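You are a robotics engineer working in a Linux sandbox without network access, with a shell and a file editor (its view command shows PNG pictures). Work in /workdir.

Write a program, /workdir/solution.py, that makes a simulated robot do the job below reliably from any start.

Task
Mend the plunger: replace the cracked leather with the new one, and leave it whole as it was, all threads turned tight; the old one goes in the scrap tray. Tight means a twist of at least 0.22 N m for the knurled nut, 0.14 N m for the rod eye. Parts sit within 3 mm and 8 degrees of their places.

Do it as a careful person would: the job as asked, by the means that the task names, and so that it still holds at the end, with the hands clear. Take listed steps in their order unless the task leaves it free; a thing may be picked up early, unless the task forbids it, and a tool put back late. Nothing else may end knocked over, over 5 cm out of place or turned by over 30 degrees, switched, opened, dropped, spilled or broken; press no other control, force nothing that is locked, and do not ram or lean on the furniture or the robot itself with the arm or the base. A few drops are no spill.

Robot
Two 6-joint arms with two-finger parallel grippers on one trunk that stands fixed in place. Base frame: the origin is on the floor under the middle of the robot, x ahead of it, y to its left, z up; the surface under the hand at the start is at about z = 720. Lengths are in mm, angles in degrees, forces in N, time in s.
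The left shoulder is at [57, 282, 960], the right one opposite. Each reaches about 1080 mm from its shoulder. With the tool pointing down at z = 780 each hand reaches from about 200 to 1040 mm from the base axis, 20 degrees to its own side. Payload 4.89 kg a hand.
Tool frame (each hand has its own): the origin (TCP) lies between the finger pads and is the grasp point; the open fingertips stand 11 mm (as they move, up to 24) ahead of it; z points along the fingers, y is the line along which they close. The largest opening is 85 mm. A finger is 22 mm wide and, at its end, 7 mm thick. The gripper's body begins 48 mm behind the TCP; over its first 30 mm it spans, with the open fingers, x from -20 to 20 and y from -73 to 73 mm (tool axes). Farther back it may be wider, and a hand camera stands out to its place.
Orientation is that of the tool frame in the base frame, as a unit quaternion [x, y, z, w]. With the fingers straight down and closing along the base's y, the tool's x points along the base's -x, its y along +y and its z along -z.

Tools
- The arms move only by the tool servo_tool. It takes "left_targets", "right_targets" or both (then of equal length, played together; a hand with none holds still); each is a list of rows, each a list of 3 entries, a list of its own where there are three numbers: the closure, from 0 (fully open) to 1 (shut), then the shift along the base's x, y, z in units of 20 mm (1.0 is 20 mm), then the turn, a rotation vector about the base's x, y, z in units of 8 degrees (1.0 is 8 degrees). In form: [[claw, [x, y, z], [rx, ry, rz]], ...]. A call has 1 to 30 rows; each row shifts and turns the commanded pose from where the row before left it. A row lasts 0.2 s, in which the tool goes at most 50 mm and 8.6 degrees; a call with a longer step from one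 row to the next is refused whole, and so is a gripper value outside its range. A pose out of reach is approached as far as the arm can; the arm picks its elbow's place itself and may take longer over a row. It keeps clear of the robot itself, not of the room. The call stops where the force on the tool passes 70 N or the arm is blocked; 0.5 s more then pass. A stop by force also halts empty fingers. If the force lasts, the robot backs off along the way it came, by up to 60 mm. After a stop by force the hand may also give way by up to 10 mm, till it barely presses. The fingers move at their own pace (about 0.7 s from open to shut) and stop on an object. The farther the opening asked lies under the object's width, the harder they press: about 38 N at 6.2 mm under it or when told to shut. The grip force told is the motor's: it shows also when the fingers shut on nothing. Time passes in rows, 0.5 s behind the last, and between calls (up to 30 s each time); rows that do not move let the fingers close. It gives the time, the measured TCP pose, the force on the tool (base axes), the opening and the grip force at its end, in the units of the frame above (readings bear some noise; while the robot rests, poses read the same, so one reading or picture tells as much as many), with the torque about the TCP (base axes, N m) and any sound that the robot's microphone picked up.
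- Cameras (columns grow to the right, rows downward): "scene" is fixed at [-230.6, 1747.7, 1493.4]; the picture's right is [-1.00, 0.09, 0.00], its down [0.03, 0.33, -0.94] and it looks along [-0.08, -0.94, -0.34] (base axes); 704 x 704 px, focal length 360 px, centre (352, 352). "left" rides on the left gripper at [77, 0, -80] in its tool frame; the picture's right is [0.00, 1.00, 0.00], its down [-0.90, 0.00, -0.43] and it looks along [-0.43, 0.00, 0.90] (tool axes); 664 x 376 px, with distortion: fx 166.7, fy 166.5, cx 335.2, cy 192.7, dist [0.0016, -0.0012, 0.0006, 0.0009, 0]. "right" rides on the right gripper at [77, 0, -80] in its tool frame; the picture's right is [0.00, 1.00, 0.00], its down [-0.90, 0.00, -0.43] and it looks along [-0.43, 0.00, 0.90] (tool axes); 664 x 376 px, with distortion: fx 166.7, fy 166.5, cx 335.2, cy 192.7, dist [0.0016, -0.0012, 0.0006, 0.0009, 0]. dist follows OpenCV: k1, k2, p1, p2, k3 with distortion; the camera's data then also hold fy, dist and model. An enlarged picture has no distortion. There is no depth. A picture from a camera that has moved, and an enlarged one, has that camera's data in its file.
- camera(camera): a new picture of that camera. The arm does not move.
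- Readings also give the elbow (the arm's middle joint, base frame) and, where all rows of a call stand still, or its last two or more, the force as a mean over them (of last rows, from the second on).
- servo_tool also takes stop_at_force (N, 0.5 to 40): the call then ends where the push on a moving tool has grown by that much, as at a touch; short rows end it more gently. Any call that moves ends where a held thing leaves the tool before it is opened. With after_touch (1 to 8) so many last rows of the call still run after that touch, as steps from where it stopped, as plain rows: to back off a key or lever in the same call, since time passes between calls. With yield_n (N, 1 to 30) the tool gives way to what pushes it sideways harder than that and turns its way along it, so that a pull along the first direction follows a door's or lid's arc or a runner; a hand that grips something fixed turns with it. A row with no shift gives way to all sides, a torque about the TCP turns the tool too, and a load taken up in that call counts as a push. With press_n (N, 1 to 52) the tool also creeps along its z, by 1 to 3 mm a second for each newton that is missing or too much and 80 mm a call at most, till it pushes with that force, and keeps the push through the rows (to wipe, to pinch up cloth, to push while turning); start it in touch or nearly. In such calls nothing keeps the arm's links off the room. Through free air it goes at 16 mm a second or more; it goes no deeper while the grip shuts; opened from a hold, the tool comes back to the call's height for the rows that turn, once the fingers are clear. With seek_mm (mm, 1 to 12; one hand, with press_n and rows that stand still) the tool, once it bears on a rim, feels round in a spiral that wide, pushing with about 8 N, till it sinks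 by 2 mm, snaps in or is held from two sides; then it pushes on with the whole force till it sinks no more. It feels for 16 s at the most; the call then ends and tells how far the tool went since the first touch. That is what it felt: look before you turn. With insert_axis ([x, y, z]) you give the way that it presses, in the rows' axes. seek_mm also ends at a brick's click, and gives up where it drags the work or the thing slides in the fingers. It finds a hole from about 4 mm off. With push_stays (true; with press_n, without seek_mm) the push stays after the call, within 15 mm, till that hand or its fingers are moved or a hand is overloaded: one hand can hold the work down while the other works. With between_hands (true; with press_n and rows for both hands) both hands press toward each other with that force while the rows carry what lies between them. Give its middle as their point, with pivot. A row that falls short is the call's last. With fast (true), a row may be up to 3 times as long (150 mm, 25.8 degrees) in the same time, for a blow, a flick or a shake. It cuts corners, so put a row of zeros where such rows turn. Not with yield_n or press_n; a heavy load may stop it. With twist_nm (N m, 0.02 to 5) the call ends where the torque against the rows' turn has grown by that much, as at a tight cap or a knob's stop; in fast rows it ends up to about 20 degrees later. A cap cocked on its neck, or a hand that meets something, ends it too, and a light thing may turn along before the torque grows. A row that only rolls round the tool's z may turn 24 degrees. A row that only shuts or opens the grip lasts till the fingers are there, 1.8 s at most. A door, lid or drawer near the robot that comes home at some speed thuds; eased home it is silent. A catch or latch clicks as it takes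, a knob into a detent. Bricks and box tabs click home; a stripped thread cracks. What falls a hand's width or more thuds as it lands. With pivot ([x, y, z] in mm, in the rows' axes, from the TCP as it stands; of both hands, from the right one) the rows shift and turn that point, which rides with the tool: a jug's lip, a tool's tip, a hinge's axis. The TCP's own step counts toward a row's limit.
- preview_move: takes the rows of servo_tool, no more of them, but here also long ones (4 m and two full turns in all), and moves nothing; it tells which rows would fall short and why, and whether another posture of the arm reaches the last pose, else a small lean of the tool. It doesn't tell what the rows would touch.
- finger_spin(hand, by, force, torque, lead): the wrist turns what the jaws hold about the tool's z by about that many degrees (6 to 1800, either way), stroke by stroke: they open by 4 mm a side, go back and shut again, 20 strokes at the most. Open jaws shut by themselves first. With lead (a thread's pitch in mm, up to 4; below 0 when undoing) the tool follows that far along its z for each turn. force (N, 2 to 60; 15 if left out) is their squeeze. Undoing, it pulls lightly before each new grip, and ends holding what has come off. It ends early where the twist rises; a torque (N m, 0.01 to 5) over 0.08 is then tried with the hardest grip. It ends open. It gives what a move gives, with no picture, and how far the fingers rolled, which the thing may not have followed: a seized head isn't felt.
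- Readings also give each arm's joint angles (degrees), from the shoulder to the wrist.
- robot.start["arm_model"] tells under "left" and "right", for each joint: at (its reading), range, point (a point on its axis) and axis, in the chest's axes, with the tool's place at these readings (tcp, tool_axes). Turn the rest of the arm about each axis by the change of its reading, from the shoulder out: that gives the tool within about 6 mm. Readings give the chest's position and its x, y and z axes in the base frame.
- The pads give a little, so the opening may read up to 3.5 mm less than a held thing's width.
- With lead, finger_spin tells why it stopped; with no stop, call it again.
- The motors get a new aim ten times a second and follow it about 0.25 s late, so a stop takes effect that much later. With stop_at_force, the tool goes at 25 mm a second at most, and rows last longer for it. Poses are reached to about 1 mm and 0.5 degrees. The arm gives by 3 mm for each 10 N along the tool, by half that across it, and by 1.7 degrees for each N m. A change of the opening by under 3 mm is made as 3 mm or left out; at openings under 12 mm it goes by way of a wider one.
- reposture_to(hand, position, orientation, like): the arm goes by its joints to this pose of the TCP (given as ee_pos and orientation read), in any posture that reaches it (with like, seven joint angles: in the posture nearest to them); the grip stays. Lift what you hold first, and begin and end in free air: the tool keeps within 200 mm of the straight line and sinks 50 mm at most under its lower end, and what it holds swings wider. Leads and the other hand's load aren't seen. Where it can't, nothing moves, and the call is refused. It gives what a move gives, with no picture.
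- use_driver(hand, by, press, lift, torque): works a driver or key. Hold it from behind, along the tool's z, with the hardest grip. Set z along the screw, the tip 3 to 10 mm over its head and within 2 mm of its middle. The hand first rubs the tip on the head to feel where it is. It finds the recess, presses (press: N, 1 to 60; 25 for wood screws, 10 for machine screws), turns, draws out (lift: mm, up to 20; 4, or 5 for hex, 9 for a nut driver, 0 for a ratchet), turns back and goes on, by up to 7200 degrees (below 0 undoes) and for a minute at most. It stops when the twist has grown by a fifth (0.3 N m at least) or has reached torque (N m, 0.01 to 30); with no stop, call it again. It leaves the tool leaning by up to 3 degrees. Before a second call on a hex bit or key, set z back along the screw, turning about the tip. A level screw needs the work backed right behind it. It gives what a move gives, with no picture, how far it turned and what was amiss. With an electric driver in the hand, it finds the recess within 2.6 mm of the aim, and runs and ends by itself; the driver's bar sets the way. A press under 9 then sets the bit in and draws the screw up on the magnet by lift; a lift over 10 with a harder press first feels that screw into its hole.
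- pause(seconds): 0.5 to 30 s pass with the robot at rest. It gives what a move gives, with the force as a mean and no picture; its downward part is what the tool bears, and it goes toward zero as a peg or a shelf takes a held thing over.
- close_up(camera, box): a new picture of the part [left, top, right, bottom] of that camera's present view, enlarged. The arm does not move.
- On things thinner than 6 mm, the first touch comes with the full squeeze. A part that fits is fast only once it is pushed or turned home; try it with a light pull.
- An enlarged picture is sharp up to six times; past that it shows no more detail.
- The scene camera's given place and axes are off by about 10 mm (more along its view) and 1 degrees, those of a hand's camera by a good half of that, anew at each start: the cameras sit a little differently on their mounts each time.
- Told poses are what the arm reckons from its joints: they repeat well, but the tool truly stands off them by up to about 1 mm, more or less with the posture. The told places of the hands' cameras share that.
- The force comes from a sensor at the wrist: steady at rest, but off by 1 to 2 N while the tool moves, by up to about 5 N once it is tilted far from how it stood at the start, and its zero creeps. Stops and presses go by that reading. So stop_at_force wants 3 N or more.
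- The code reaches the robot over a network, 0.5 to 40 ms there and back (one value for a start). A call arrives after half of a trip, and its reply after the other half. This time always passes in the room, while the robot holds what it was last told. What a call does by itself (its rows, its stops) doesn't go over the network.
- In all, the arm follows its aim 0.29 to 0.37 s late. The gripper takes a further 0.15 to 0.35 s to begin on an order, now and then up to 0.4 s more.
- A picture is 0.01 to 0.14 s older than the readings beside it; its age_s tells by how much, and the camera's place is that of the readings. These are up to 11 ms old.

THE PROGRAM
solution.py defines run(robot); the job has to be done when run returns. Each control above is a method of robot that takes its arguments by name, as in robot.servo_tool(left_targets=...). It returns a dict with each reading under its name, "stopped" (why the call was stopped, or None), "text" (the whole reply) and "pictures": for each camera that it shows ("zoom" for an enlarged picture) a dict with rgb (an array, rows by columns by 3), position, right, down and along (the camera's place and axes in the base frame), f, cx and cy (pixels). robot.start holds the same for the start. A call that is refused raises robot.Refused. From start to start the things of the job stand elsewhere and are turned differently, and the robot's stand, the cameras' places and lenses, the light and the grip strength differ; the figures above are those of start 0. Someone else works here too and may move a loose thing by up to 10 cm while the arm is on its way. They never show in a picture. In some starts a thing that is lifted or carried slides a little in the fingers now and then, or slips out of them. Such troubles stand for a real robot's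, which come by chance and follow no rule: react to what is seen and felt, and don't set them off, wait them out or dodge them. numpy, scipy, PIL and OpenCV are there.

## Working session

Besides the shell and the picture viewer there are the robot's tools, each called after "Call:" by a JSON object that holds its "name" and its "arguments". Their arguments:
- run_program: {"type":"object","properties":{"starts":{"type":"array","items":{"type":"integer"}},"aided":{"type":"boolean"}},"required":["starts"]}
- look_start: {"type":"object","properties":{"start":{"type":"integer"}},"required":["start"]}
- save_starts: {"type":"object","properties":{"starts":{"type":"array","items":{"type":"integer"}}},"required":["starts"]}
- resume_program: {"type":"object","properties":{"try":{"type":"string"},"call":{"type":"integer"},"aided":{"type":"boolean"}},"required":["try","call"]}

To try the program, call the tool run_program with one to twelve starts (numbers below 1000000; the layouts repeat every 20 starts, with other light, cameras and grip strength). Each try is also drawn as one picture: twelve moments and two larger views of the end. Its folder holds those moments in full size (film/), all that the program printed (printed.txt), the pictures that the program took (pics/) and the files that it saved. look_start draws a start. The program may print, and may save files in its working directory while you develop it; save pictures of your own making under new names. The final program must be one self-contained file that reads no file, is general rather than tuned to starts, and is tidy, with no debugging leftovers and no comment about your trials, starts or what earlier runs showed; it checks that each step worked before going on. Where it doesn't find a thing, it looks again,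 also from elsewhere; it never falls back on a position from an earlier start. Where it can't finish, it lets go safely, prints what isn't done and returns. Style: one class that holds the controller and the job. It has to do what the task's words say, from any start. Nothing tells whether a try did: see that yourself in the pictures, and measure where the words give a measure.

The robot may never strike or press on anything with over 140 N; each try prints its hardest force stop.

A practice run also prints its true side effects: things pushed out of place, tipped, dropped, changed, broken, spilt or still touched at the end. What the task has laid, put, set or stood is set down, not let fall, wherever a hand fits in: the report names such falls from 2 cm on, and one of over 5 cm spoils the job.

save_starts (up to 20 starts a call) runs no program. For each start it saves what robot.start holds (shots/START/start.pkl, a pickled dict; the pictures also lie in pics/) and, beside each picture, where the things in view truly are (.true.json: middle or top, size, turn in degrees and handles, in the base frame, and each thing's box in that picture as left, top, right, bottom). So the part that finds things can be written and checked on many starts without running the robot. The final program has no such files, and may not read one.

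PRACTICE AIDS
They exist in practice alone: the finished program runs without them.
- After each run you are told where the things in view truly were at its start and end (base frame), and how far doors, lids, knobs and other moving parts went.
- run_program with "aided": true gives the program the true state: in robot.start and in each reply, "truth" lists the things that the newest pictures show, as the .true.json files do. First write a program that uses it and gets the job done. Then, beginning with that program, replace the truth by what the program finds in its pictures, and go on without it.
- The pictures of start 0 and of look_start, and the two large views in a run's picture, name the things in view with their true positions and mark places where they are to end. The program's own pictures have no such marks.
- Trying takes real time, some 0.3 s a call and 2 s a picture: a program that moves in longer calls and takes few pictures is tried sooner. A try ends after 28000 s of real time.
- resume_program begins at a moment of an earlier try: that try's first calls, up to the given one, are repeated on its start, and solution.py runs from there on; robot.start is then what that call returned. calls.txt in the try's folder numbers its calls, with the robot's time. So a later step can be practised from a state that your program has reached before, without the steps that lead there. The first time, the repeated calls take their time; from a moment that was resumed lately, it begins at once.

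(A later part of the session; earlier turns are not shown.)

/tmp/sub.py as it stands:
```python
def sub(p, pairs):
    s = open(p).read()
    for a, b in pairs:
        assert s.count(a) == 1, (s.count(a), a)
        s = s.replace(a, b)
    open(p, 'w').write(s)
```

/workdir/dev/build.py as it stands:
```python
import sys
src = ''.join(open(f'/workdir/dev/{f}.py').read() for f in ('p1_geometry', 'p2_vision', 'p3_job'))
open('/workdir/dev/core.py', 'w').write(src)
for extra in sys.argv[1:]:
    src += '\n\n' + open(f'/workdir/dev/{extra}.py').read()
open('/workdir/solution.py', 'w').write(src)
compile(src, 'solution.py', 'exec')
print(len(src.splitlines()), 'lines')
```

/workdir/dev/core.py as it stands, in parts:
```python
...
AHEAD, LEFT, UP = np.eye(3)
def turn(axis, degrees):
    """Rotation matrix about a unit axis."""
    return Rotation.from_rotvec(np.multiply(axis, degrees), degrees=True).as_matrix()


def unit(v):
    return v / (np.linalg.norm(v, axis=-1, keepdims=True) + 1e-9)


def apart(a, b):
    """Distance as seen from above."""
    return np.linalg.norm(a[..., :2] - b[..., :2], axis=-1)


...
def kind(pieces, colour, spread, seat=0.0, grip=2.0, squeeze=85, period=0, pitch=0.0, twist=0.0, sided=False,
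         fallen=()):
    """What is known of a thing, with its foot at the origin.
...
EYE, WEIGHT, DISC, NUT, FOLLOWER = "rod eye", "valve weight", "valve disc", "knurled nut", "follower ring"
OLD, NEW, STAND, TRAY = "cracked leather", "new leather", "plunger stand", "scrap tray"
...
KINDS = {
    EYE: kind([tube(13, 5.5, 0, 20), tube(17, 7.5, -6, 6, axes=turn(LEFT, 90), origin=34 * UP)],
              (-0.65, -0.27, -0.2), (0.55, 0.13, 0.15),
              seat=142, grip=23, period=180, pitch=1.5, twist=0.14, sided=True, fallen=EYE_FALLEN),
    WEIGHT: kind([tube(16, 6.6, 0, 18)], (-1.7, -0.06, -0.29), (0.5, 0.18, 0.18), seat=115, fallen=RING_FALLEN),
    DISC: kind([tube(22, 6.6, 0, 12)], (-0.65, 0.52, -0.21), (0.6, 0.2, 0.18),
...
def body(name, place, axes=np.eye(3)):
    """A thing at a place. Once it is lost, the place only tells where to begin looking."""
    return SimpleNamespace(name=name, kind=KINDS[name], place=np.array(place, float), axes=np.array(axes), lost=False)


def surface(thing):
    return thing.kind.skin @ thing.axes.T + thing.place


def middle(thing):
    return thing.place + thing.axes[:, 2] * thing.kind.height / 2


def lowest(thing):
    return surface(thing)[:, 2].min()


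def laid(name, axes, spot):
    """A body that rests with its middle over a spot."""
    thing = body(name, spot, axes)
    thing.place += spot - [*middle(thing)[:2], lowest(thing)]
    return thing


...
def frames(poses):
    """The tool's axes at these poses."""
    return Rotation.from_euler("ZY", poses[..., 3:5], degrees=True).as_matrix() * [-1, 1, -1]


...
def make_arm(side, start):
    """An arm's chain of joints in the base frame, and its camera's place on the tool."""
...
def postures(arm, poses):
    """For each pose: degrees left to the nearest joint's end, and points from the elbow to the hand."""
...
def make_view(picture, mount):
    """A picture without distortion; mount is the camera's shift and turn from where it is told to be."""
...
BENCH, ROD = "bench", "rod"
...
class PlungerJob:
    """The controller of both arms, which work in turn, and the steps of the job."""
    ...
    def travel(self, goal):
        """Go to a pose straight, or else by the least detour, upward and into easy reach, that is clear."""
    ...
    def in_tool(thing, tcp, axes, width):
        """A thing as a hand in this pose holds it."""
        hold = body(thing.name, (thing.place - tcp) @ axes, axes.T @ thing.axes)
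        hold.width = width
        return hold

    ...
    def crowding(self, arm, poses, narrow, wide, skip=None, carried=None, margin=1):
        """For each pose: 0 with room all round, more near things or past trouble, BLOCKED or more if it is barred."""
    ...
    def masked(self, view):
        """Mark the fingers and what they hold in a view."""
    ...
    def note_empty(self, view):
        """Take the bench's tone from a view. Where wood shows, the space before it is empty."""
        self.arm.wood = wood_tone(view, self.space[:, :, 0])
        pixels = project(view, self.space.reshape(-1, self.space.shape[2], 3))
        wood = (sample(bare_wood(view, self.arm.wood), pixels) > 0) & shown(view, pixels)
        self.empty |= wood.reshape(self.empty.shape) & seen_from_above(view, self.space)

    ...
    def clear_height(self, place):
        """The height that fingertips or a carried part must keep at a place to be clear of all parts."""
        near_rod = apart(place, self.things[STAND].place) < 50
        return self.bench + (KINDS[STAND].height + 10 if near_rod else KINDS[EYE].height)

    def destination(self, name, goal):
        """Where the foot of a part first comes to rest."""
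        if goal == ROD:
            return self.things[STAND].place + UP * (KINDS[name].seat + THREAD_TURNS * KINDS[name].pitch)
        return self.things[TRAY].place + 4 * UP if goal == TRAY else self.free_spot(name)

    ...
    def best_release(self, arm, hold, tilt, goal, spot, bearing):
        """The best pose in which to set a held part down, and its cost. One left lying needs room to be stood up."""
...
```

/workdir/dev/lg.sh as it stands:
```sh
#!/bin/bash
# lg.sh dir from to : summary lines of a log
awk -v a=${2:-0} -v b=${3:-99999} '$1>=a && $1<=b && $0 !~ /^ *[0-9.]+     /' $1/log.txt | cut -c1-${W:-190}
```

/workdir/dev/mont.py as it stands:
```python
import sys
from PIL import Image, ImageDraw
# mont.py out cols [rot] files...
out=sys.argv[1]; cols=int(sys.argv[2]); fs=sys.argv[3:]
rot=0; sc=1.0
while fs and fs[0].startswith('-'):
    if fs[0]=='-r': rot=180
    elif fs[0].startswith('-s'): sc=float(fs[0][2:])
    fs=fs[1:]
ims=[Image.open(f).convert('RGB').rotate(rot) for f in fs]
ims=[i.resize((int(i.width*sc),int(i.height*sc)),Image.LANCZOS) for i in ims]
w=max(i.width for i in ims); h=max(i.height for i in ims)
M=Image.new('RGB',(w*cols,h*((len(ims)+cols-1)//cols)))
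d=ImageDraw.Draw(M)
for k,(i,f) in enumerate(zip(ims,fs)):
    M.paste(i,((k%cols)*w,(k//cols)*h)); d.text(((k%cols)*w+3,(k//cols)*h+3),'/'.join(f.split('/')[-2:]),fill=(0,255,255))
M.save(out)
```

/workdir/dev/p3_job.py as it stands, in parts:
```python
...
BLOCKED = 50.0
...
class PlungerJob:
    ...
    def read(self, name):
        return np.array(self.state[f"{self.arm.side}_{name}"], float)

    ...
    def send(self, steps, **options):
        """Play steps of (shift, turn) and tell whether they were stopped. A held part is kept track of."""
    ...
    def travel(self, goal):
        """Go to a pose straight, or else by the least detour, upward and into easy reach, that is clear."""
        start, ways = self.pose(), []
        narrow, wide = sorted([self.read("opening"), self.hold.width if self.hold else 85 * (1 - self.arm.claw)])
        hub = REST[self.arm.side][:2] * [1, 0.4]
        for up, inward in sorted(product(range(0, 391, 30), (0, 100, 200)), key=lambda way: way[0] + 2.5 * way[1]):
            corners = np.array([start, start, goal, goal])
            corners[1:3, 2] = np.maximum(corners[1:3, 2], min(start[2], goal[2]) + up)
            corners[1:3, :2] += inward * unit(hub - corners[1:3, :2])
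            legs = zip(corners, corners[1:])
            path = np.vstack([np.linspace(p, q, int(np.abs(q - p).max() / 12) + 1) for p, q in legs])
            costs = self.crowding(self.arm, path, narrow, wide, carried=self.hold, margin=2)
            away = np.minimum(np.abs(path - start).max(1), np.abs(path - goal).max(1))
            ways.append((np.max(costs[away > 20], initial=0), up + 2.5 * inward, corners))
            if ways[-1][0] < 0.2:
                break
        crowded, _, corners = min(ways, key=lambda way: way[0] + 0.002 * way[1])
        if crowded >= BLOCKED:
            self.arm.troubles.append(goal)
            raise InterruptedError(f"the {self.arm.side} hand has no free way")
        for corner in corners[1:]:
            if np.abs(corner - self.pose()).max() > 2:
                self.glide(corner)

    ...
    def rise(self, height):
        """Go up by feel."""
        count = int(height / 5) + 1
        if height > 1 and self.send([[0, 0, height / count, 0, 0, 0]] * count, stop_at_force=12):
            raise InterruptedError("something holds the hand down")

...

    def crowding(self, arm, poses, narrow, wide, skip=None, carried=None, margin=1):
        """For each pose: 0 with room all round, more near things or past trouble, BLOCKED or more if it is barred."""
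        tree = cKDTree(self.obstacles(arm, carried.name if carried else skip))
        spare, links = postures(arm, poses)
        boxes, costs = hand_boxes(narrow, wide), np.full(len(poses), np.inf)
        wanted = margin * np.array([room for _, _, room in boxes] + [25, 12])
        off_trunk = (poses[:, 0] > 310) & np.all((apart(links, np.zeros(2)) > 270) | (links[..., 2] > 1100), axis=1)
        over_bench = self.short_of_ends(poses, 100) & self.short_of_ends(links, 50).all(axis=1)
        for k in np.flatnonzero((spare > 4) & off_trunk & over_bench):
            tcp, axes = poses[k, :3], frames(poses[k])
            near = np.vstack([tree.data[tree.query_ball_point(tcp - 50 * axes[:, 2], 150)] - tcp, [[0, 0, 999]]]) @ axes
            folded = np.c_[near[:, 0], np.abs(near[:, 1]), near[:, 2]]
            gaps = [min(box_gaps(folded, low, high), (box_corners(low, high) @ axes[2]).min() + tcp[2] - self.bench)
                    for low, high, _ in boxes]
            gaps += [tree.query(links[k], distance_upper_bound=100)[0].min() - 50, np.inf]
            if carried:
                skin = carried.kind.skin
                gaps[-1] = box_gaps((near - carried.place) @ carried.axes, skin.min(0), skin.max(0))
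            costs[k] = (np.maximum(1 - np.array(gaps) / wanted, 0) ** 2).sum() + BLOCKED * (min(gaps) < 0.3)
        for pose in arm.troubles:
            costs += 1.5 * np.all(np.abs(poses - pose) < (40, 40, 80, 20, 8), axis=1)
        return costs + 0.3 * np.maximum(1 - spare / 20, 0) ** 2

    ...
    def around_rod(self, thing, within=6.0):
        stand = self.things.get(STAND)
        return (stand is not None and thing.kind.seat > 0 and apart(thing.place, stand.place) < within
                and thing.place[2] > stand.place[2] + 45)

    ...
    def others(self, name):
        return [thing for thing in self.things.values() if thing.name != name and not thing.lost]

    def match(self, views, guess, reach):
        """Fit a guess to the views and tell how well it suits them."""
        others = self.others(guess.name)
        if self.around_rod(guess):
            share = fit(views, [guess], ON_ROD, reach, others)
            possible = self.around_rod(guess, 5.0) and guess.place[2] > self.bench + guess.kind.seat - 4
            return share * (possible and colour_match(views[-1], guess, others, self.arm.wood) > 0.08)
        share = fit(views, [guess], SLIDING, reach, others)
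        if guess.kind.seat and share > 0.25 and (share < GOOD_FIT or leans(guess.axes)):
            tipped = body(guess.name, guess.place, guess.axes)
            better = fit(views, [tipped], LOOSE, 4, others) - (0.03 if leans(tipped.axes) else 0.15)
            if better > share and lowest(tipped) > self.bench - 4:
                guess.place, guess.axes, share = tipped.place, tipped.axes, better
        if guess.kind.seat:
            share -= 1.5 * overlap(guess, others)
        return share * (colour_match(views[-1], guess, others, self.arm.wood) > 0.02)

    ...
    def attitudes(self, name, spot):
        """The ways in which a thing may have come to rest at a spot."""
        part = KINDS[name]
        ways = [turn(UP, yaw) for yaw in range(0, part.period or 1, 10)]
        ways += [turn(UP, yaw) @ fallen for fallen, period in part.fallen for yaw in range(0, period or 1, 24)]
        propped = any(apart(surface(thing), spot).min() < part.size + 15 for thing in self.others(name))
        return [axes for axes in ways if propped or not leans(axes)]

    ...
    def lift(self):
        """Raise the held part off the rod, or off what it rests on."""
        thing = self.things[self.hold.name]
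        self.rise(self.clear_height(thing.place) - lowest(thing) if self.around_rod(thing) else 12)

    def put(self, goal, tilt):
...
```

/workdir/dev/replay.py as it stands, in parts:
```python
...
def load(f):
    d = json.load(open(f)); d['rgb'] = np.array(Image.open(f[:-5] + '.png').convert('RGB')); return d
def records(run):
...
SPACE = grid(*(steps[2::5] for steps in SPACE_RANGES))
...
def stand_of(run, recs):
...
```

```bash
cd /workdir; W=150 dev/lg.sh runs/031_start9117 596 852; grep -E "release>open_to" runs/031_start9117/log.txt | cut -c1-110; sed -n 1,40p dev/mapdev.py
```

```text
 600.9 RELEASED follower ring err [-1.1, 0.5, 0.1] slant 0.5/0
 603.1   guess plunger stand #85 n 1 score [0.69] colour 0.99 err [-2.0, 0.5, 0.0] slant 0.0/0 OK cpu 0.1
 603.1   guess follower ring #86 n 8 score [0.8, 0.78, 0.43] colour 0.58 err [-0.8, 0.8, -0.3] slant 0.0/0 OK cpu 0.2
 603.1   guess knurled nut #87 n 1 score [0.78] colour 0.79 err [-0.9, 0.0, 0.0] slant 0.0/180 OK cpu 0.0
 603.1 PLAN knurled nut rod ('right', [0.55, 59.99, 0.0, 0.0]) cpu 0.8
 608.1   guess knurled nut #88 n 1 score [0.79] colour 0.32 err [-1.0, 0.2, 0.0] slant 0.0/180 OK cpu 0.0
 617.0 TROUBLE the fingers missed the knurled nut [('knurled nut', [628.0, 91.0, 727.0], 180)]
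 621.5   guess knurled nut #89 n 1 score [0.11] colour 0.39 err [-11.9, 0.1, 0.0] slant 0.0/180 REJECTED cpu 0.0
 623.8   guess knurled nut #90 n 1 score [0.1] colour 0.12 err [6.5, -10.1, 0.0] slant 0.0/180 REJECTED cpu 0.0
 623.8   guess knurled nut #91 n 9 score [0.47, 0.45, 0.44] colour 0.19 err [-72.1, 61.9, 10.5] slant 90.0/180 REJECTED cpu 0.3
 623.8   guess knurled nut #92 n 9 score [0.14, 0.14, 0.14] colour 0.69 err [-188.8, -172.8, 10.5] slant 90.0/180 REJECTED cpu 0.2
 623.8   guess knurled nut #93 n 9 score [0.24, 0.2, 0.2] colour 0.37 err [-117.7, -198.8, 10.5] slant 90.0/180 REJECTED cpu 0.2
 623.8   guess knurled nut #94 n 54 score [0.4, 0.39, 0.39] colour 0.02 err [-86.2, -110.5, 9.0] slant 40.0/180 REJECTED cpu 1.8
 628.0   guess knurled nut #95 n 1 score [0.09] colour 0.12 err [6.8, 8.8, 0.0] slant 0.0/180 REJECTED cpu 0.0
 628.0   guess knurled nut #96 n 9 score [0.37, 0.29, 0.22] colour 0.02 err [-71.5, 64.2, 10.5] slant 90.0/180 REJECTED cpu 0.3
 628.0   guess knurled nut #97 n 9 score [0.23, 0.2, 0.19] colour 0.50 err [-123.0, -208.8, 10.5] slant 90.0/180 REJECTED cpu 0.2
 628.0   guess knurled nut #98 n 9 score [0.15, 0.14, 0.13] colour 0.40 err [-131.6, -247.7, 0.0] slant 0.0/180 REJECTED cpu 0.2
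 628.0   guess knurled nut #99 n 9 score [0.32, 0.3, 0.29] colour 0.27 err [-368.8, 52.5, 10.5] slant 90.0/180 REJECTED cpu 0.3
 633.1   guess knurled nut #100 n 1 score [0.09] colour 0.19 err [7.0, 4.9, 0.0] slant 0.0/180 REJECTED cpu 0.0
 633.1   guess knurled nut #101 n 9 score [0.8, 0.55, 0.52] colour 0.71 err [-67.5, 68.5, 0.0] slant 0.0/180 OK cpu 0.4
 638.9   guess knurled nut #102 n 10 score [0.74, 0.74, 0.41] colour 0.92 err [-67.4, 68.4, 0.0] slant 0.0/180 OK cpu 0.6
 638.9 PLAN knurled nut rod ('right', [0.53, -60.16, 0.0, 0.0]) cpu 0.5
 641.2   guess knurled nut #103 n 1 score [0.78] colour 0.99 err [-67.0, 68.5, 0.0] slant 0.0/180 OK cpu 0.0
 647.7 TRUTH MOVED knurled nut [628.0, 91.0, 727.0] -> [561.0, 159.0, 727.0] tilt 180
 647.7 TRUTH TURNED knurled nut -43.0 -> -41.0
 648.9 TRUTH MOVED knurled nut [561.0, 159.0, 727.0] -> [561.0, 159.0, 738.0] tilt 180
 653.1   guess plunger stand #104 n 1 score [0.66] colour 0.97 err [-2.1, 1.4, 0.0] slant 0.0/0 OK cpu 0.1
 669.7 TROUBLE the knurled nut does not catch on its thread [('knurled nut', [650.0, -19.0, 820.0], 180)]
 689.6 RELEASED knurled nut err [-0.2, 0.6, -0.2] slant 179.9/180
 689.6   guess knurled nut #105 n 1 score [0.77] colour 0.83 err [-0.4, 0.3, 0.0] slant 180.0/180 OK cpu 0.0
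 689.6 PLAN knurled nut bench ('right', [3.76, -119.99, 48.0, -42.0]) cpu 0.7
 692.3   guess knurled nut #106 n 1 score [0.8] colour 0.08 err [-0.4, 0.5, 0.0] slant 180.0/180 OK cpu 0.0
 701.7 TRUTH MOVED knurled nut [430.0, 40.0, 727.0] -> [430.0, 40.0, 739.0] tilt 180
 714.4 RELEASED knurled nut err [2.7, -0.4, -0.6] slant 89.8/90
 714.4   guess knurled nut #107 n 1 score [0.75] colour 0.33 err [-0.6, 0.5, 0.5] slant 89.8/90 OK cpu 0.0
 714.4 PLAN knurled nut bench ('right', [0.41, 73.97, -35.0, 54.82]) cpu 0.4
 723.9   guess knurled nut #108 n 1 score [0.76] colour 0.20 err [-0.7, 0.4, 0.5] slant 89.8/90 OK cpu 0.0
 731.9 TRUTH MOVED knurled nut [426.0, 41.0, 737.0] -> [426.0, 41.0, 749.0] tilt 90
 745.1 RELEASED knurled nut err [-0.4, 0.5, -0.3] slant 2.3/0
 745.1   guess knurled nut #109 n 1 score [0.82] colour 0.85 err [-1.0, 0.1, 0.0] slant 0.0/0 OK cpu 0.0
 745.1 PLAN knurled nut rod ('right', [0.52, 80.0, 0.0, 0.0]) cpu 0.5
 747.8   guess knurled nut #110 n 1 score [0.81] colour 0.03 err [-0.8, 0.2, 0.0] slant 0.0/0 OK cpu 0.0
 756.4 TRUTH MOVED knurled nut [429.0, 40.0, 727.0] -> [429.0, 40.0, 739.0] tilt 0
 758.4 TROUBLE the knurled nut slipped out of the fingers [('knurled nut', [422.0, 41.0, 727.0], 0)]
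 762.5   guess knurled nut #111 n 9 score [0.85, 0.49, 0.49] colour 0.81 err [-0.3, 0.9, 0.0] slant 0.0/0 OK cpu 0.3
 768.5   guess knurled nut #112 n 10 score [0.83, 0.83, 0.4] colour 0.64 err [-0.4, 0.9, 0.0] slant 0.0/0 OK cpu 0.5
 768.5 PLAN knurled nut rod ('right', [0.51, 105.02, 0.0, 0.0]) cpu 0.5
 770.7   guess knurled nut #113 n 1 score [0.84] colour 0.46 err [-0.6, 0.8, 0.0] slant 0.0/0 OK cpu 0.0
 778.0 TRUTH MOVED knurled nut [422.0, 41.0, 727.0] -> [422.0, 41.0, 739.0] tilt 0
 781.5 TROUBLE the knurled nut slipped out of the fingers [('knurled nut', [518.0, 10.0, 727.0], 0)]
 786.5   guess knurled nut #114 n 54 score [0.87, 0.69, 0.68] colour 0.72 err [-0.5, 0.7, 0.0] slant 0.0/0 OK cpu 1.8
 791.4   guess knurled nut #115 n 55 score [0.36, 0.32, 0.3] colour 0.42 err [-2.3, 0.2, 11.0] slant 58.0/0 REJECTED cpu 2.6
 797.1   guess knurled nut #116 n 9 score [0.63, 0.43, 0.4] colour 0.68 err [-262.1, 15.8, 10.5] slant 90.0/0 OK cpu 0.3
 797.1   guess knurled nut #117 n 54 score [0.83, 0.75, 0.74] colour 0.18 err [-0.6, 0.7, 0.0] slant 0.0/0 OK cpu 1.7
 802.3   guess knurled nut #118 n 55 score [0.41, 0.4, 0.39] colour 0.49 err [-2.8, 0.7, 11.0] slant 58.0/0 REJECTED cpu 2.6
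 809.0   guess knurled nut #119 n 9 score [0.17, 0.13, 0.13] colour 0.59 err [-43.1, -50.0, 0.0] slant 0.0/0 REJECTED cpu 0.2
 809.0   guess knurled nut #120 n 9 score [0.22, 0.22, 0.21] colour 0.63 err [52.7, -181.5, 10.5] slant 90.0/0 REJECTED cpu 0.2
 809.0   guess knurled nut #121 n 54 score [0.37, 0.34, 0.31] colour 0.69 err [-4.2, -49.5, 11.0] slant 58.0/0 REJECTED cpu 1.9
 809.0   guess knurled nut #122 n 9 score [0.17, 0.16, 0.16] colour 0.61 err [59.1, -181.6, 10.5] slant 90.0/0 REJECTED cpu 0.2
 819.1   guess knurled nut #123 n 9 score [0.35, 0.34, 0.34] colour 0.46 err [17.4, -126.3, 10.5] slant 90.0/0 REJECTED cpu 0.4
 819.1   guess knurled nut #124 n 54 score [0.34, 0.3, 0.3] colour 0.66 err [-8.1, -169.3, 9.0] slant 40.0/0 REJECTED cpu 1.7
 819.1   guess knurled nut #125 n 9 score [0.32, 0.27, 0.27] colour 0.48 err [315.7, -131.7, 10.5] slant 90.0/0 REJECTED cpu 0.3
 819.1   guess knurled nut #126 n 9 score [0.22, 0.22, 0.21] colour 0.93 err [-206.0, 153.3, 10.5] slant 90.0/0 REJECTED cpu 0.3
 825.9   guess knurled nut #127 n 9 score [0.3, 0.25, 0.24] colour 0.31 err [103.9, -246.1, 10.5] slant 90.0/0 REJECTED cpu 0.2
 825.9   guess knurled nut #128 n 9 score [0.42, 0.33, 0.28] colour 0.47 err [327.6, -136.8, 9.7] slant 96.8/0 REJECTED cpu 0.3
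 825.9   guess knurled nut #129 n 9 score [0.25, 0.23, 0.23] colour 0.47 err [113.3, -208.9, 10.5] slant 90.0/0 REJECTED cpu 0.2
 825.9   guess knurled nut #130 n 9 score [0.08, 0.08, 0.08] colour 0.37 err [-147.2, 10.4, 10.5] slant 90.0/0 REJECTED cpu 0.2
 828.6   guess knurled nut #131 n 9 score [0.19, 0.18, 0.18] colour 0.55 err [-170.8, -241.1, 10.5] slant 90.0/0 REJECTED cpu 0.2
 828.6   guess knurled nut #132 n 9 score [0.18, 0.17, 0.17] colour 0.49 err [-175.6, -213.4, 0.0] slant 0.0/0 REJECTED cpu 0.2
 828.6   guess knurled nut #133 n 54 score [0.87, 0.65, 0.64] colour 0.57 err [-0.6, 0.6, 0.0] slant 0.0/0 OK cpu 1.8
 834.1   guess knurled nut #134 n 55 score [0.4, 0.33, 0.31] colour 0.54 err [-0.8, 1.1, 11.0] slant 58.0/0 REJECTED cpu 2.6
 839.8   guess knurled nut #135 n 9 score [0.41, 0.33, 0.26] colour 0.55 err [316.5, -109.8, 10.5] slant 90.0/0 REJECTED cpu 0.2
 839.8   guess knurled nut #136 n 54 score [0.31, 0.25, 0.24] colour 0.50 err [91.3, -105.9, 10.5] slant 90.0/0 REJECTED cpu 2.0
 839.8   guess knurled nut #137 n 54 score [0.21, 0.2, 0.2] colour 0.43 err [57.9, -36.3, 11.0] slant 58.0/0 REJECTED cpu 1.5
 839.8   guess knurled nut #138 n 9 score [0.08, 0.07, 0.07] colour 0.57 err [-154.7, -80.3, 10.5] slant 90.0/0 REJECTED cpu 0.2
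 845.5   guess knurled nut #139 n 54 score [0.61, 0.56, 0.55] colour 0.04 err [-5.3, -6.8, 10.5] slant 90.0/0 OK cpu 1.8
 845.5   guess knurled nut #140 n 54 score [0.35, 0.27, 0.26] colour 0.41 err [78.5, 3.0, 24.0] slant 0.0/0 REJECTED cpu 1.7
 845.5   guess knurled nut #141 n 9 score [0.33, 0.33, 0.31] colour 0.43 err [4.1, 11.2, 0.0] slant 0.0/0 REJECTED cpu 0.3
 845.5   guess knurled nut #142 n 9 score [0.08, 0.08, 0.08] colour 0.37 err [-60.2, -55.5, 10.5] slant 90.0/0 REJECTED cpu 0.2
 852.0   guess knurled nut #143 n 55 score [0.8, 0.7, 0.69] colour 0.87 err [-0.8, 0.8, 0.0] slant 0.0/0 OK cpu 3.3
 852.0 PLAN knurled nut rod ('right', [0.63, -90.0, 0.0, 0.0]) cpu 1.1
 182.4     release>open_to r 1 [0.0, 0.0, 0.0, 0.0, 0.0, 0.0] -> [515.8, -8.7, 767.2, 59.8, 48.5] F [-1.5, -3.
 211.7     release>open_to r 1 [0.0, 0.0, 0.0, 0.0, 0.0, 0.0] -> [529.2, -139.6, 744.9, -0.0, 0.0] F [0.3, -0.
 240.2     release>open_to r 1 [0.0, 0.0, 0.0, 0.0, 0.0, 0.0] -> [529.4, 100.0, 743.1, -0.1, 0.5] F [-0.6, -0.
 414.7     release>open_to r 1 [0.0, 0.0, 0.0, 0.0, 0.0, 0.0] -> [435.7, 41.0, 761.6, -0.0, 35.1] F [-0.6, -0.
 452.3     release>open_to r 1 [0.0, 0.0, 0.0, 0.0, 0.0, 0.0] -> [724.4, 306.0, 747.8, 15.3, -35.2] F [-0.2, 0
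 526.6     release>open_to r 1 [0.0, 0.0, 0.0, 0.0, 0.0, 0.0] -> [431.6, -98.7, 743.6, -0.1, 15.5] F [-2.8, -1
 558.8     release>open_to r 1 [0.0, 0.0, 0.0, 0.0, 0.0, 0.0] -> [644.0, -20.7, 798.3, 15.0, -34.9] F [0.3, 0.
 596.2     release>open_to r 1 [0.0, 0.0, 0.0, 0.0, 0.0, 0.0] -> [656.4, -19.4, 820.2, -0.3, 35.0] F [-0.0, -0
 686.4     release>open_to r 1 [0.0, 0.0, 0.0, 0.0, 0.0, 0.0] -> [429.8, 40.6, 744.7, -120.0, 0.2] F [-0.1, -0
 711.3     release>open_to r 1 [0.0, 0.0, 0.0, 0.0, 0.0, 0.0] -> [434.2, 57.7, 748.3, -104.9, -42.1] F [0.4, -
 741.9     release>open_to r 1 [0.0, 0.0, 0.0, 0.0, 0.0, 0.0] -> [433.3, 54.1, 743.7, 75.0, 54.5] F [2.6, -4.6
 880.9     release>open_to r 1 [0.0, 0.0, 0.0, 0.0, 0.0, 0.0] -> [429.6, 41.2, 744.9, -89.7, 0.3] F [0.4, 0.2,
1017.0     release>open_to r 1 [0.0, 0.0, 0.0, 0.0, 0.0, 0.0] -> [649.3, -19.0, 835.0, 102.5, -0.1] F [-0.7, -
1046.8     release>open_to r 1 [0.0, 0.0, 0.0, 0.0, 0.0, 0.0] -> [650.9, -19.1, 846.0, 0.2, -0.2] F [0.5, 0.5,
1076.5     release>open_to r 1 [0.0, 0.0, 0.0, 0.0, 0.0, 0.0] -> [649.0, -19.5, 859.5, 0.1, 0.5] F [-0.1, 0.2,
1144.3     release>open_to r 1 [0.0, 0.0, 0.0, 0.0, 0.0, 0.0] -> [514.4, -38.7, 762.0, -74.7, 66.3] F [-3.6, 4
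1254.8     release>open_to r 1 [0.0, 0.0, 0.0, 0.0, 0.0, 0.0] -> [649.5, -20.1, 910.9, -95.5, 0.2] F [0.4, -0.
import pickle, glob, sys, numpy as np, cv2
sys.path.insert(0, '/workdir/dev')
import core as C
from types import SimpleNamespace
def load(run):
    out = []
    for f in sorted(glob.glob(f'/workdir/runs/{run}/view_*.pkl')):
        d = pickle.load(open(f, 'rb')); log = d['log'].astype(np.float32)
        v = SimpleNamespace(log=log, tone=np.dstack([log.mean(2), log[..., 0] - log[..., 1], log[..., 1] - log[..., 2]]), shape=log.shape[:2],
            hidden=np.unpackbits(d['hidden'])[:log.shape[0] * log.shape[1]].reshape(log.shape[:2]), lens=d['lens'], mount=d['mount'], told_axes=d['axes'], told_eye=d['eye'])
        v.d = d; out.append(v)
    return out
def rgb(v): return np.clip(np.exp(v.log) - 12, 0, 255).astype(np.uint8)
space = C.grid(*(steps[2::5] for steps in C.SPACE_RANGES))
```

```bash
cd /workdir/runs/031_start9117; python3 ../../dev/mont.py /tmp/m.png 3 ov_114_* ov_115_* ov_117_* ov_118_* ov_143_* ov_144_*; grep -E "rod eye" log.txt | cut -c1-150 | sed -n 1,22p; sed -n '/^ 778.0/,/^ 783/p' log.txt | cut -c1-220 | head -8
```

```text
  37.5   guess rod eye #29 n 12 score [0.82, 0.81, 0.81] colour 0.58 err [-0.8, 0.7, 0.2] slant 0.0/0 OK cpu 0.4
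  37.5 PLAN rod eye bench ('right', [-0.04, -92.02, 0.0, 0.0]) cpu 0.5
 128.4 DROP rod eye [586.8, -43.9, 792.3]
 129.7 TROUBLE the rod eye slipped out of the fingers [('rod eye', [557.0, -39.0, 736.0], 83)]
 139.5   guess rod eye #32 n 12 score [0.0, 0.0, 0.0] colour 0.02 err [92.3, 19.3, 145.7] slant 0.0/83 REJECTED cpu 0.4
 139.5   guess rod eye #33 n 108 score [0.84, 0.68, 0.66] colour 0.91 err [-0.3, 0.3, -0.0] slant 83.0/83 OK cpu 6.4
 149.6   guess rod eye #34 n 109 score [0.78, 0.77, 0.76] colour 0.60 err [-0.5, 0.5, -0.0] slant 83.0/83 OK cpu 10.3
 149.6 PLAN rod eye bench ('right', [0.31, 5.26, -35.0, 48.0]) cpu 0.8
 163.9   guess rod eye #35 n 1 score [0.8] colour 0.80 err [-0.6, 0.8, -0.0] slant 83.0/83 OK cpu 0.1
 171.4 TRUTH MOVED rod eye [557.0, -39.0, 736.0] -> [557.0, -39.0, 748.0] tilt 83
 185.1 RELEASED rod eye err [-0.4, 0.3, 0.9] slant 0.0/0
 185.1   guess rod eye #36 n 1 score [0.82] colour 0.94 err [-1.3, 0.2, 0.5] slant 0.0/0 OK cpu 0.0
1081.7   guess rod eye #160 n 1 score [0.66] colour 0.91 err [-0.7, -0.2, 1.4] slant 0.2/0 OK cpu 0.1
1081.7 PLAN rod eye rod ('right', [0.05, 73.43, 0.0, 0.0]) cpu 0.1
1085.7   guess rod eye #161 n 1 score [0.79] colour 0.93 err [-0.6, -0.1, 0.5] slant 0.2/0 OK cpu 0.1
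1092.4 TRUTH MOVED rod eye [505.0, -21.0, 746.0] -> [506.0, -21.0, 757.0] tilt 0
1096.9 DROP rod eye [648.7, 51.8, 781.8]
1098.1 TROUBLE the rod eye slipped out of the fingers [('rod eye', [650.0, 57.0, 767.0], 12)]
1099.4 TRUTH MOVED rod eye [650.0, 57.0, 767.0] -> [650.0, 63.0, 764.0] tilt 26
1100.6 TRUTH MOVED rod eye [650.0, 63.0, 764.0] -> [635.0, 90.0, 731.0] tilt 102
1100.6   guess rod eye #162 n 1 score [0.1] colour 0.08 err [18.8, -36.1, 14.5] slant 0.0/102 REJECTED cpu 0.1
1106.8   guess rod eye #163 n 1 score [0.18] colour 0.06 err [1.5, -34.9, 14.5] slant 0.0/102 REJECTED cpu 0.1
 778.0 TRUTH MOVED knurled nut [422.0, 41.0, 727.0] -> [422.0, 41.0, 739.0] tilt 0
 778.0     lift>rise r 3 [0.0, 0.0, 12.0, 0.0, 0.0, 0.0] -> [421.5, 42.3, 756.2, 105.3, -0.4] F [-0.7, 0.0, -1.5] M [-0.02, -0.08, -0.01] op 33.2 35.0 H err [-0.3, 0.7, -0.5] slant 0.0/0 yaw 59.0 
 779.7     travel>glide r 3 [0.0, 0.0, 60.0, 0.0, -0.0, -0.0] -> [421.6, 42.5, 816.4, 105.3, -0.4] F [-0.3, 0.2, -1.4] M [-0.05, -0.03, -0.02] op 33.2 35.4 H err [-0.2, 0.9, -0.3] slant 0.0/0 yaw 59.0 
 781.5     travel>glide r 10 [227.6, -61.4, 107.3, 0.0, -0.0, -0.3] -> [576.2, 1.0, 889.7, 105.3, -0.5] F [0.1, 0.2, -0.5] M [-0.06, 0.0, -0.02] op 0.0 24.7 H err [58.3, -9.6, 145.0] slant 0.1/0 yaw 61.0 stopped in row 7
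 781.5 TROUBLE the knurled nut slipped out of the fingers [('knurled nut', [518.0, 10.0, 727.0], 0)]
 783.0     let_go>open_to r 1 [0.0, 0.0, 0.0, 0.0, 0.0, 0.0] -> [576.4, 0.9, 889.7, 105.3, -0.3] F [-0.5, -0.1, -0.2] M [-0.01, -0.06, -0.01] op 42.3 0.2 
```

View /tmp/m.png

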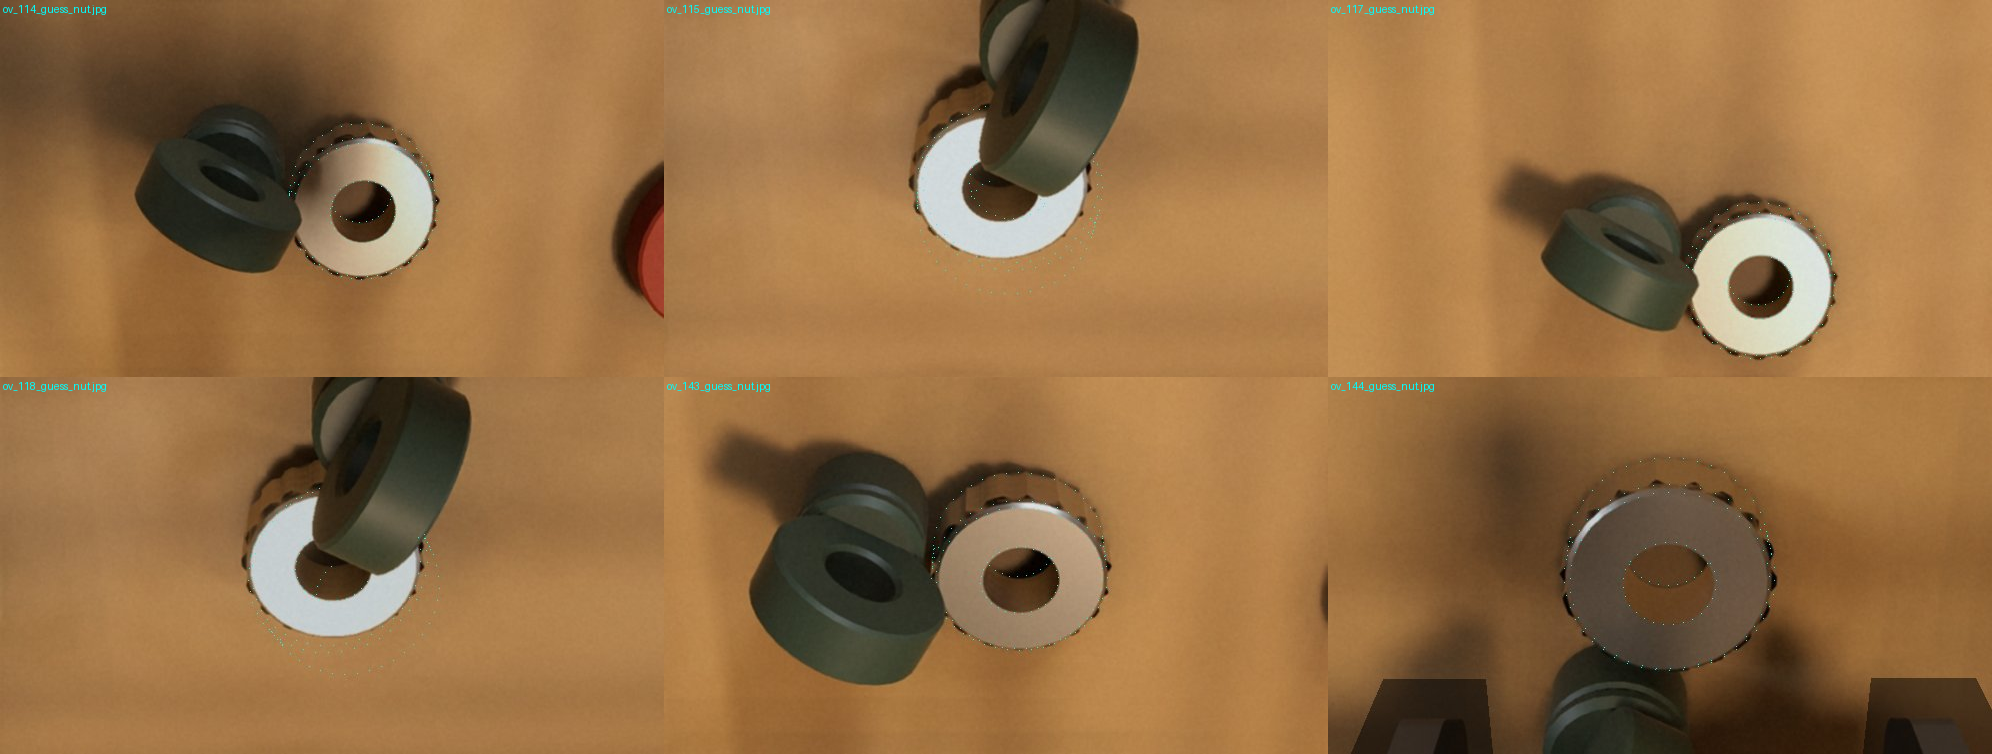

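```bash
cd /workdir; grep -E "release>open_to|RELEASED" runs/031_start9707/log.txt | cut -c1-110 | head -20; sed -n '/^ 553.1/,/^ 570/p' runs/031_start9707/log.txt | cut -c1-130 | head -10; grep -n -E "^ *[0-9]+ " runs/031_start9707/calls.txt | sed -n 1,6p | cut -c1-200; ls runs/031_start9707/pics | head; cat runs/031_start9707/pics/$(ls runs/031_start9707/pics | grep right.json | sed -n 2p) | cut -c1-600
```

```text
 137.0     release>open_to r 1 [0.0, 0.0, 0.0, 0.0, 0.0, 0.0] -> [559.4, -169.7, 766.7, 164.9, 0.5] F [-0.4, 0
 139.7 RELEASED rod eye err [0.4, -0.7, 0.2] slant 0.2/0
 170.9     release>open_to r 1 [0.0, 0.0, 0.0, 0.0, 0.0, 0.0] -> [559.3, -269.7, 744.5, -0.0, -0.0] F [-0.1, 0
 174.2 RELEASED valve weight err [-0.3, 0.2, 0.1] slant 0.2/0
 200.5     release>open_to r 1 [0.0, 0.0, 0.0, 0.0, 0.0, 0.0] -> [561.4, -70.1, 743.1, -0.0, -0.1] F [0.0, 0.0
 203.8 RELEASED valve disc err [-0.1, -0.1, 0.1] slant 0.2/0
 310.4     release>open_to r 1 [0.0, 0.0, 0.0, 0.0, 0.0, 0.0] -> [459.8, -149.8, 744.8, 164.7, -0.1] F [-0.3, 
 313.7 RELEASED knurled nut err [-0.0, -0.8, -0.3] slant 0.3/0
 348.0     release>open_to r 1 [0.0, 0.0, 0.0, 0.0, 0.0, 0.0] -> [665.2, -8.1, 761.5, 14.9, 34.8] F [0.0, 0.2,
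 350.5 RELEASED follower ring err [-0.0, -0.7, 0.3] slant 0.2/0
 446.6     release>open_to r 1 [0.0, 0.0, 0.0, 0.0, 0.0, 0.0] -> [747.8, 163.1, 748.2, 179.8, 25.9] F [1.7, 0.
 449.8 RELEASED cracked leather err [0.9, 0.1, -0.2] slant 0.6/0
 540.7     release>open_to r 1 [0.0, 0.0, 0.0, 0.0, 0.0, 0.0] -> [780.1, -151.2, 756.1, 180.4, -16.9] F [-0.3,
 543.8 RELEASED new leather err [-0.8, -0.1, 0.4] slant 33.9/34
 567.3     release>open_to r 1 [0.0, 0.0, 0.0, 0.0, 0.0, 0.0] -> [438.3, -244.8, 743.8, 105.0, 34.2] F [-0.9, 
 570.6 RELEASED new leather err [0.5, 0.3, -0.6] slant 0.1/0
 605.1     release>open_to r 1 [0.0, 0.0, 0.0, 0.0, 0.0, 0.0] -> [701.1, -175.0, 799.4, 104.7, -35.5] F [0.1, 
 610.6 RELEASED new leather err [-0.2, 0.1, -0.5] slant 0.4/0
 643.8     release>open_to r 1 [0.0, 0.0, 0.0, 0.0, 0.0, 0.0] -> [694.0, -170.0, 819.4, -0.1, -35.3] F [-0.1, 
 648.5 RELEASED follower ring err [-0.3, 0.0, -0.4] slant 0.1/0
 553.1 TRUTH MOVED new leather [774.0, -150.0, 743.0] -> [775.0, -150.0, 755.0] tilt 34
 553.1     lift>rise r 3 [0.0, 0.0, 12.0, 0.0, 0.0, 0.0] -> [778.1, -150.3, 769.2, 179.2, -0.1] F [-0.3, 0.5, -0.8] M [-0.09, -0.0
 555.8     travel>glide r 7 [0.0, 0.0, 180.0, 0.2, -0.0, -0.0] -> [777.6, -150.6, 948.6, 179.2, -0.2] F [-0.1, -0.1, -0.7] M [-0.0
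 559.1     travel>glide r 13 [-339.2, -94.4, 0.6, -20.1, -25.4, -74.2] -> [438.2, -245.6, 949.2, 105.3, 34.7] F [-0.5, 1.7, -1.6] 
 560.8     travel>glide r 5 [0.2, 0.6, -138.8, 0.4, -0.1, -0.3] -> [438.3, -245.6, 809.8, 105.0, 34.3] F [-0.8, 1.4, -1.7] M [-0.2
 561.7     put>glide r 1 [0.1, 0.6, -3.4, -0.1, 0.2, -0.0] -> [438.2, -244.6, 806.7, 105.0, 34.3] F [-0.8, 1.5, -1.2] M [-0.19, -0
 566.0     lower>sink r 24 [0.0, 0.0, -74.2, 0.0, 0.0, 0.0] -> [438.2, -244.8, 743.8, 105.1, 34.3] F [-0.6, 1.8, -0.6] M [-0.22, -
 567.3     release>open_to r 1 [0.0, 0.0, 0.0, 0.0, 0.0, 0.0] -> [438.3, -244.8, 743.8, 105.0, 34.2] F [-0.9, 1.8, -1.5] M [-0.28,
 570.6     release>rise r 13 [0.0, 0.0, 62.2, 0.0, 0.0, 0.0] -> [438.4, -244.8, 805.8, 105.0, 34.2] F [-0.8, 1.8, -1.5] M [-0.27, 
1:1 1.9 s servo_tool
2:2 1.9 s camera
3:3 2.0 s close_up
4:4 6.2 s servo_tool
5:5 6.2 s camera
6:6 6.3 s close_up
000_left.json
000_left.png
000_right.json
000_right.png
000_scene.json
000_scene.png
002_right.json
002_right.png
003_zoom.json
003_zoom.png
{"position": [453.9, -349.9, 1222.4], "right": [-0.0011, 1.0, -0.0007], "down": [0.903, 0.0013, 0.4296], "along": [0.4296, -0.0001, -0.903], "f": 166.7, "cx": 335.2, "cy": 192.7, "fy": 166.5, "dist": [0.0016, -0.0012, 0.0006, 0.0009, 0], "model": "radial", "age_s": 0.018}
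```

```bash
cd /workdir; cat > dev/t42.py <<'E'
"""Rebuild the obstacle map of a run at a moment, from its wide pictures."""
from replay import *
import pickle
from scipy.spatial import cKDTree
def rebuild(run, t, things, layout):
    d = pickle.load(open(f'shots/{layout}/start.pkl', 'rb'))
    d['pictures'] = {h: load(f'{run}/pics/000_{h}.json') for h in ('left', 'right')}
    j = PlungerJob.__new__(PlungerJob); j.arms = [make_arm(h, pickle.load(open(f'shots/{layout}/start.pkl', 'rb'))) for h in ('right', 'left')]
    j.arm = j.arms[0]; j.bench = 720.; j.things = things; j.hold = j.board = None; j.taken = np.zeros((0, 3)); j.space = SPACE; j.empty = np.zeros(SPACE.shape[:3], bool)
    mount = [r for r in records(run) if r.t <= t][-1].mount
    last = max(int(l.split()[0]) for l in open(run + '/calls.txt') if l.split()[0].isdigit() and float(l.split()[1]) <= t)
    for f in sorted(glob.glob(run + '/pics/*_right.json')):
        if int(f.split('/')[-1][:3]) > last: break
        v = make_view(load(f), mount); axes = v.told_axes @ j.arm.camera_axes.T; tcp = v.told_eye - axes @ j.arm.camera_place
        j.state = {'right_ee_pos': tcp, 'right_orientation': Rotation.from_matrix(axes).as_quat(), 'right_opening': 85}
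        j.note_empty(j.masked(v))
    return j
if __name__ == '__main__':
    run = 'runs/031_start9707'; stand = stand_of(run, records(run))
    T = {STAND: stand, TRAY: body(TRAY, (752, 163, 720), turn(UP, -118)), OLD: body(OLD, (750, 163, 724)), EYE: body(EYE, (560, -170, 720), turn(UP, 75)), WEIGHT: body(WEIGHT, (560, -270, 720)),
         DISC: body(DISC, (560, -70, 720)), NUT: body(NUT, (460, -150, 720)), FOLLOWER: body(FOLLOWER, (660, -10, 720))}
    n = laid(NEW, turn(LEFT, 34), np.array([774, -151, 732.])); T[NEW] = n
    j = rebuild(run, 532, T, 7); j.board = np.array([745, -365, 730.])
    pose = np.array([780.2, -151, 767.3, 180.4, -16.9]); j.hold = j.in_tool(n, pose[:3], frames(pose), 58)
    j.pose = lambda: pose; j.read = lambda k: 52.4; j.glide = lambda c: print('glide', c.round())
    spot = j.destination(NEW, BENCH); c, rel = j.best_release(j.arm, j.hold, 16.69, BENCH, spot, 180.); print(spot, c, rel.round())
    goal = rel + [0, 0, j.clear_height(spot) + 15 - spot[2], 0, 0]
    try: j.travel(goal)
    except InterruptedError as e: print(e)
    up = np.linspace(pose, pose + [0, 0, 300, 0, 0], 26); print(j.crowding(j.arm, up, 52, 58, carried=j.hold, margin=2).round(1)); print(postures(j.arm, up)[0].round())
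    up = np.linspace(goal, goal + [0, 0, 300, 0, 0], 26); print(j.crowding(j.arm, up, 52, 58, carried=j.hold, margin=2).round(1)); print(postures(j.arm, up)[0].round())
    for z in (900, 960, 1050):
        p = np.linspace(pose, goal, 26); p[:, 2] = z; print(z, j.crowding(j.arm, p, 52, 58, carried=j.hold, margin=2).round(1))
E
python3 dev/t42.py
```

```text
[ 459.30952931 -269.33890824  720.        ] 0.07783079369094988 [ 459. -268.  744.  105.   17.]
the right hand has no free way
[inf inf inf inf inf inf inf inf inf inf inf inf inf inf inf inf inf inf
 inf inf inf inf inf inf inf inf]
[ 4.  4.  4.  4.  4.  4.  4.  4.  4.  4.  4.  4.  4.  4.  4.  4.  4.  4.
  4.  4.  4.  4.  4.  4.  0. -9.]
[1.5 1.5 1.5 1.5 1.5 1.5 1.5 0.  0.  0.  0.  0.  0.  0.  0.  0.  0.  0.
 0.  0.  0.  0.  0.  0.  0.  0. ]
[19. 20. 20. 21. 22. 22. 23. 24. 25. 26. 27. 28. 29. 30. 31. 32. 34. 35.
 36. 38. 39. 40. 42. 44. 45. 47.]
900 [ inf  0.1  0.1  0.1  0.3  0.6  0.9 51.4 51.9  0.9  0.1  0.   0.   0.
  0.   0.   0.   0.   0.   0.   0.   0.   0.   0.   0.   0. ]
960 [inf 0.1 0.1 0.  0.  0.  0.  0.  0.  0.  0.  0.  0.  0.  0.  0.  0.  0.
 0.  0.  0.  0.  0.  0.  0.  0. ]
1050 [inf 0.1 0.1 0.  0.  0.  0.  0.  0.  0.  0.  0.  0.  0.  0.  0.  0.  0.
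 0.  0.  0.  0.  0.  0.  0.  0. ]
```

```bash
cd /workdir; python3 - <<'E'
exec(open('/tmp/sub.py').read())
sub('/workdir/dev/p3_job.py', [
('''np.flatnonzero((spare > 4) & off_trunk & over_bench)''', '''np.flatnonzero((spare > (2 if passing else 4)) & off_trunk & over_bench)'''),
('''skip=None, carried=None, margin=1):
        """For each pose: 0 with room all round, more near things or past trouble, BLOCKED or more if it is barred."""
''', '''skip=None, carried=None, passing=False):
        """For each pose: 0 with room all round, more near things or past trouble, BLOCKED or more if it is barred.

        A passing hand wants twice the room, but may come a little nearer the joints' ends.
        """
'''),
('''wanted = margin * np.array(''', '''wanted = (1 + passing) * np.array('''),
('''carried=self.hold, margin=2)''', '''carried=self.hold, passing=True)'''),
('''        propped = any(apart(surface(thing), spot).min() < part.size + 15 for thing in self.others(name))
''', '''        propped = self.has_neighbour(name, spot)
'''),
('''    def match(self, views, guess, reach):''', '''    def has_neighbour(self, name, spot):
        """Whether a thing at a spot may touch another."""
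        return any(apart(surface(thing), spot).min() < KINDS[name].size + 15 for thing in self.others(name))

    def match(self, views, guess, reach):'''),
('''        """Raise the held part off the rod, or off what it rests on."""
        thing = self.things[self.hold.name]
        self.rise(self.clear_height(thing.place) - lowest(thing) if self.around_rod(thing) else 12)
''', '''        """Raise the held part off what it rests on, and clear of the rod or whatever else it may touch."""
        thing = self.things[self.hold.name]
        hemmed_in = self.has_neighbour(thing.name, middle(thing))
        self.rise(self.clear_height(thing.place) - lowest(thing) if hemmed_in else 12)
'''),
])
E
sed -i 's/margin=2/passing=True/g' dev/t42.py; python3 dev/build.py; python3 dev/t42.py | head -6; grep -n "margin" dev/p3_job.py
```

```text
1440 lines
[ 459.30952931 -269.33890824  720.        ] 0.07783079369094988 [ 459. -268.  744.  105.   17.]
glide [ 780. -151.  917.  180.  -17.]
glide [ 459. -268.  917.  105.   17.]
glide [ 459. -268.  810.  105.   17.]
[0.8 0.5 0.3 0.2 0.2 0.2 0.2 0.2 0.2 0.2 0.2 0.2 0.2 0.2 0.2 0.2 0.2 0.2
 0.2 0.2 0.2 0.2 0.2 0.2 inf inf]
267:    def close_up(self, group, margin):
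274:        margin *= pixels_per_mm(camera, middle(group[0]))
275:        box = np.clip([pixels.min(0) - margin, pixels.max(0) + margin], 0, size)
```

```bash
cd /workdir; python3 - <<'E'
exec(open('/tmp/sub.py').read())
sub('/workdir/dev/p3_job.py', [
('''        """Raise the held part off what it rests on, and clear of the rod or whatever else it may touch."""
        thing = self.things[self.hold.name]
''', '''        """Raise the held part clear of whatever it may touch; one under the plunger's rim is first drawn out."""
        thing = self.things[self.hold.name]
        outward = (middle(thing) - self.things[STAND].place) * [1, 1, 0]
        under = KINDS[OLD].size + thing.kind.size - np.linalg.norm(outward)
        if under > 0 and middle(thing)[2] < self.bench + KINDS[OLD].seat:
            self.send(np.c_[[3 * UP, under * unit(outward)], np.zeros((2, 3))], stop_at_force=12)
'''),
])
E
python3 dev/build.py; cat dev/drops.py dev/askew.py
```

```text
1444 lines
class Drops(Askew):
    """Practice only: the fingers are opened in mid-carry now and then, to exercise the recovery."""
    left = 3; rng = None
    def glide(self, goal, exact=False, retreat=True):
        if self.rng is None:
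            self.rng = np.random.default_rng(int(self.robot.start["pictures"]["left"]["rgb"].astype(int).sum())); self.done = self.rng.random() < 0.6
        start = self.pose()
        if self.hold and self.left and apart(start, goal) > 60 and self.rng.random() < 0.24:
            self.left -= 1
            super().glide(start + (goal - start) * self.rng.uniform(0.1, 1))
            log("DROP", self.hold.name, _f(middle(self.things[self.hold.name])))
            self.arm.claw = float(np.clip(1 - (self.hold.width + 12) / 85, 0, 1)); self.send([np.zeros(6)])
        return super().glide(goal, exact, retreat)
def run(robot):
    job = Drops(robot)
    try: job.mend()
    except Exception: _tb.print_exc(file=_sys.stdout)
    log("END")
class Askew(Dev):
    done = False
    def put(self, goal, tilt):
        if goal == ROD and self.hold.name == EYE and not self.done:
            self.done = True; self.ring_heading -= 14
            try: return super().put(goal, tilt)
            finally: self.ring_heading += 14
        return super().put(goal, tilt)
    def is_at(self, thing, goal):
        r = super().is_at(thing, goal)
        if thing.name == EYE: log("IS_AT", goal, r, "heading", round(heading(thing.axes[:, 0]), 1), self.ring_heading, self.truth.get(EYE, {}).get("yaw"))
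        return r
    def destination(self, name, goal):
        r = super().destination(name, goal); log("DEST", name, goal, _f(r)); return r
def run(robot):
    job = Askew(robot)
    try: job.mend()
    except Exception: _tb.print_exc(file=_sys.stdout)
    log("END")
```

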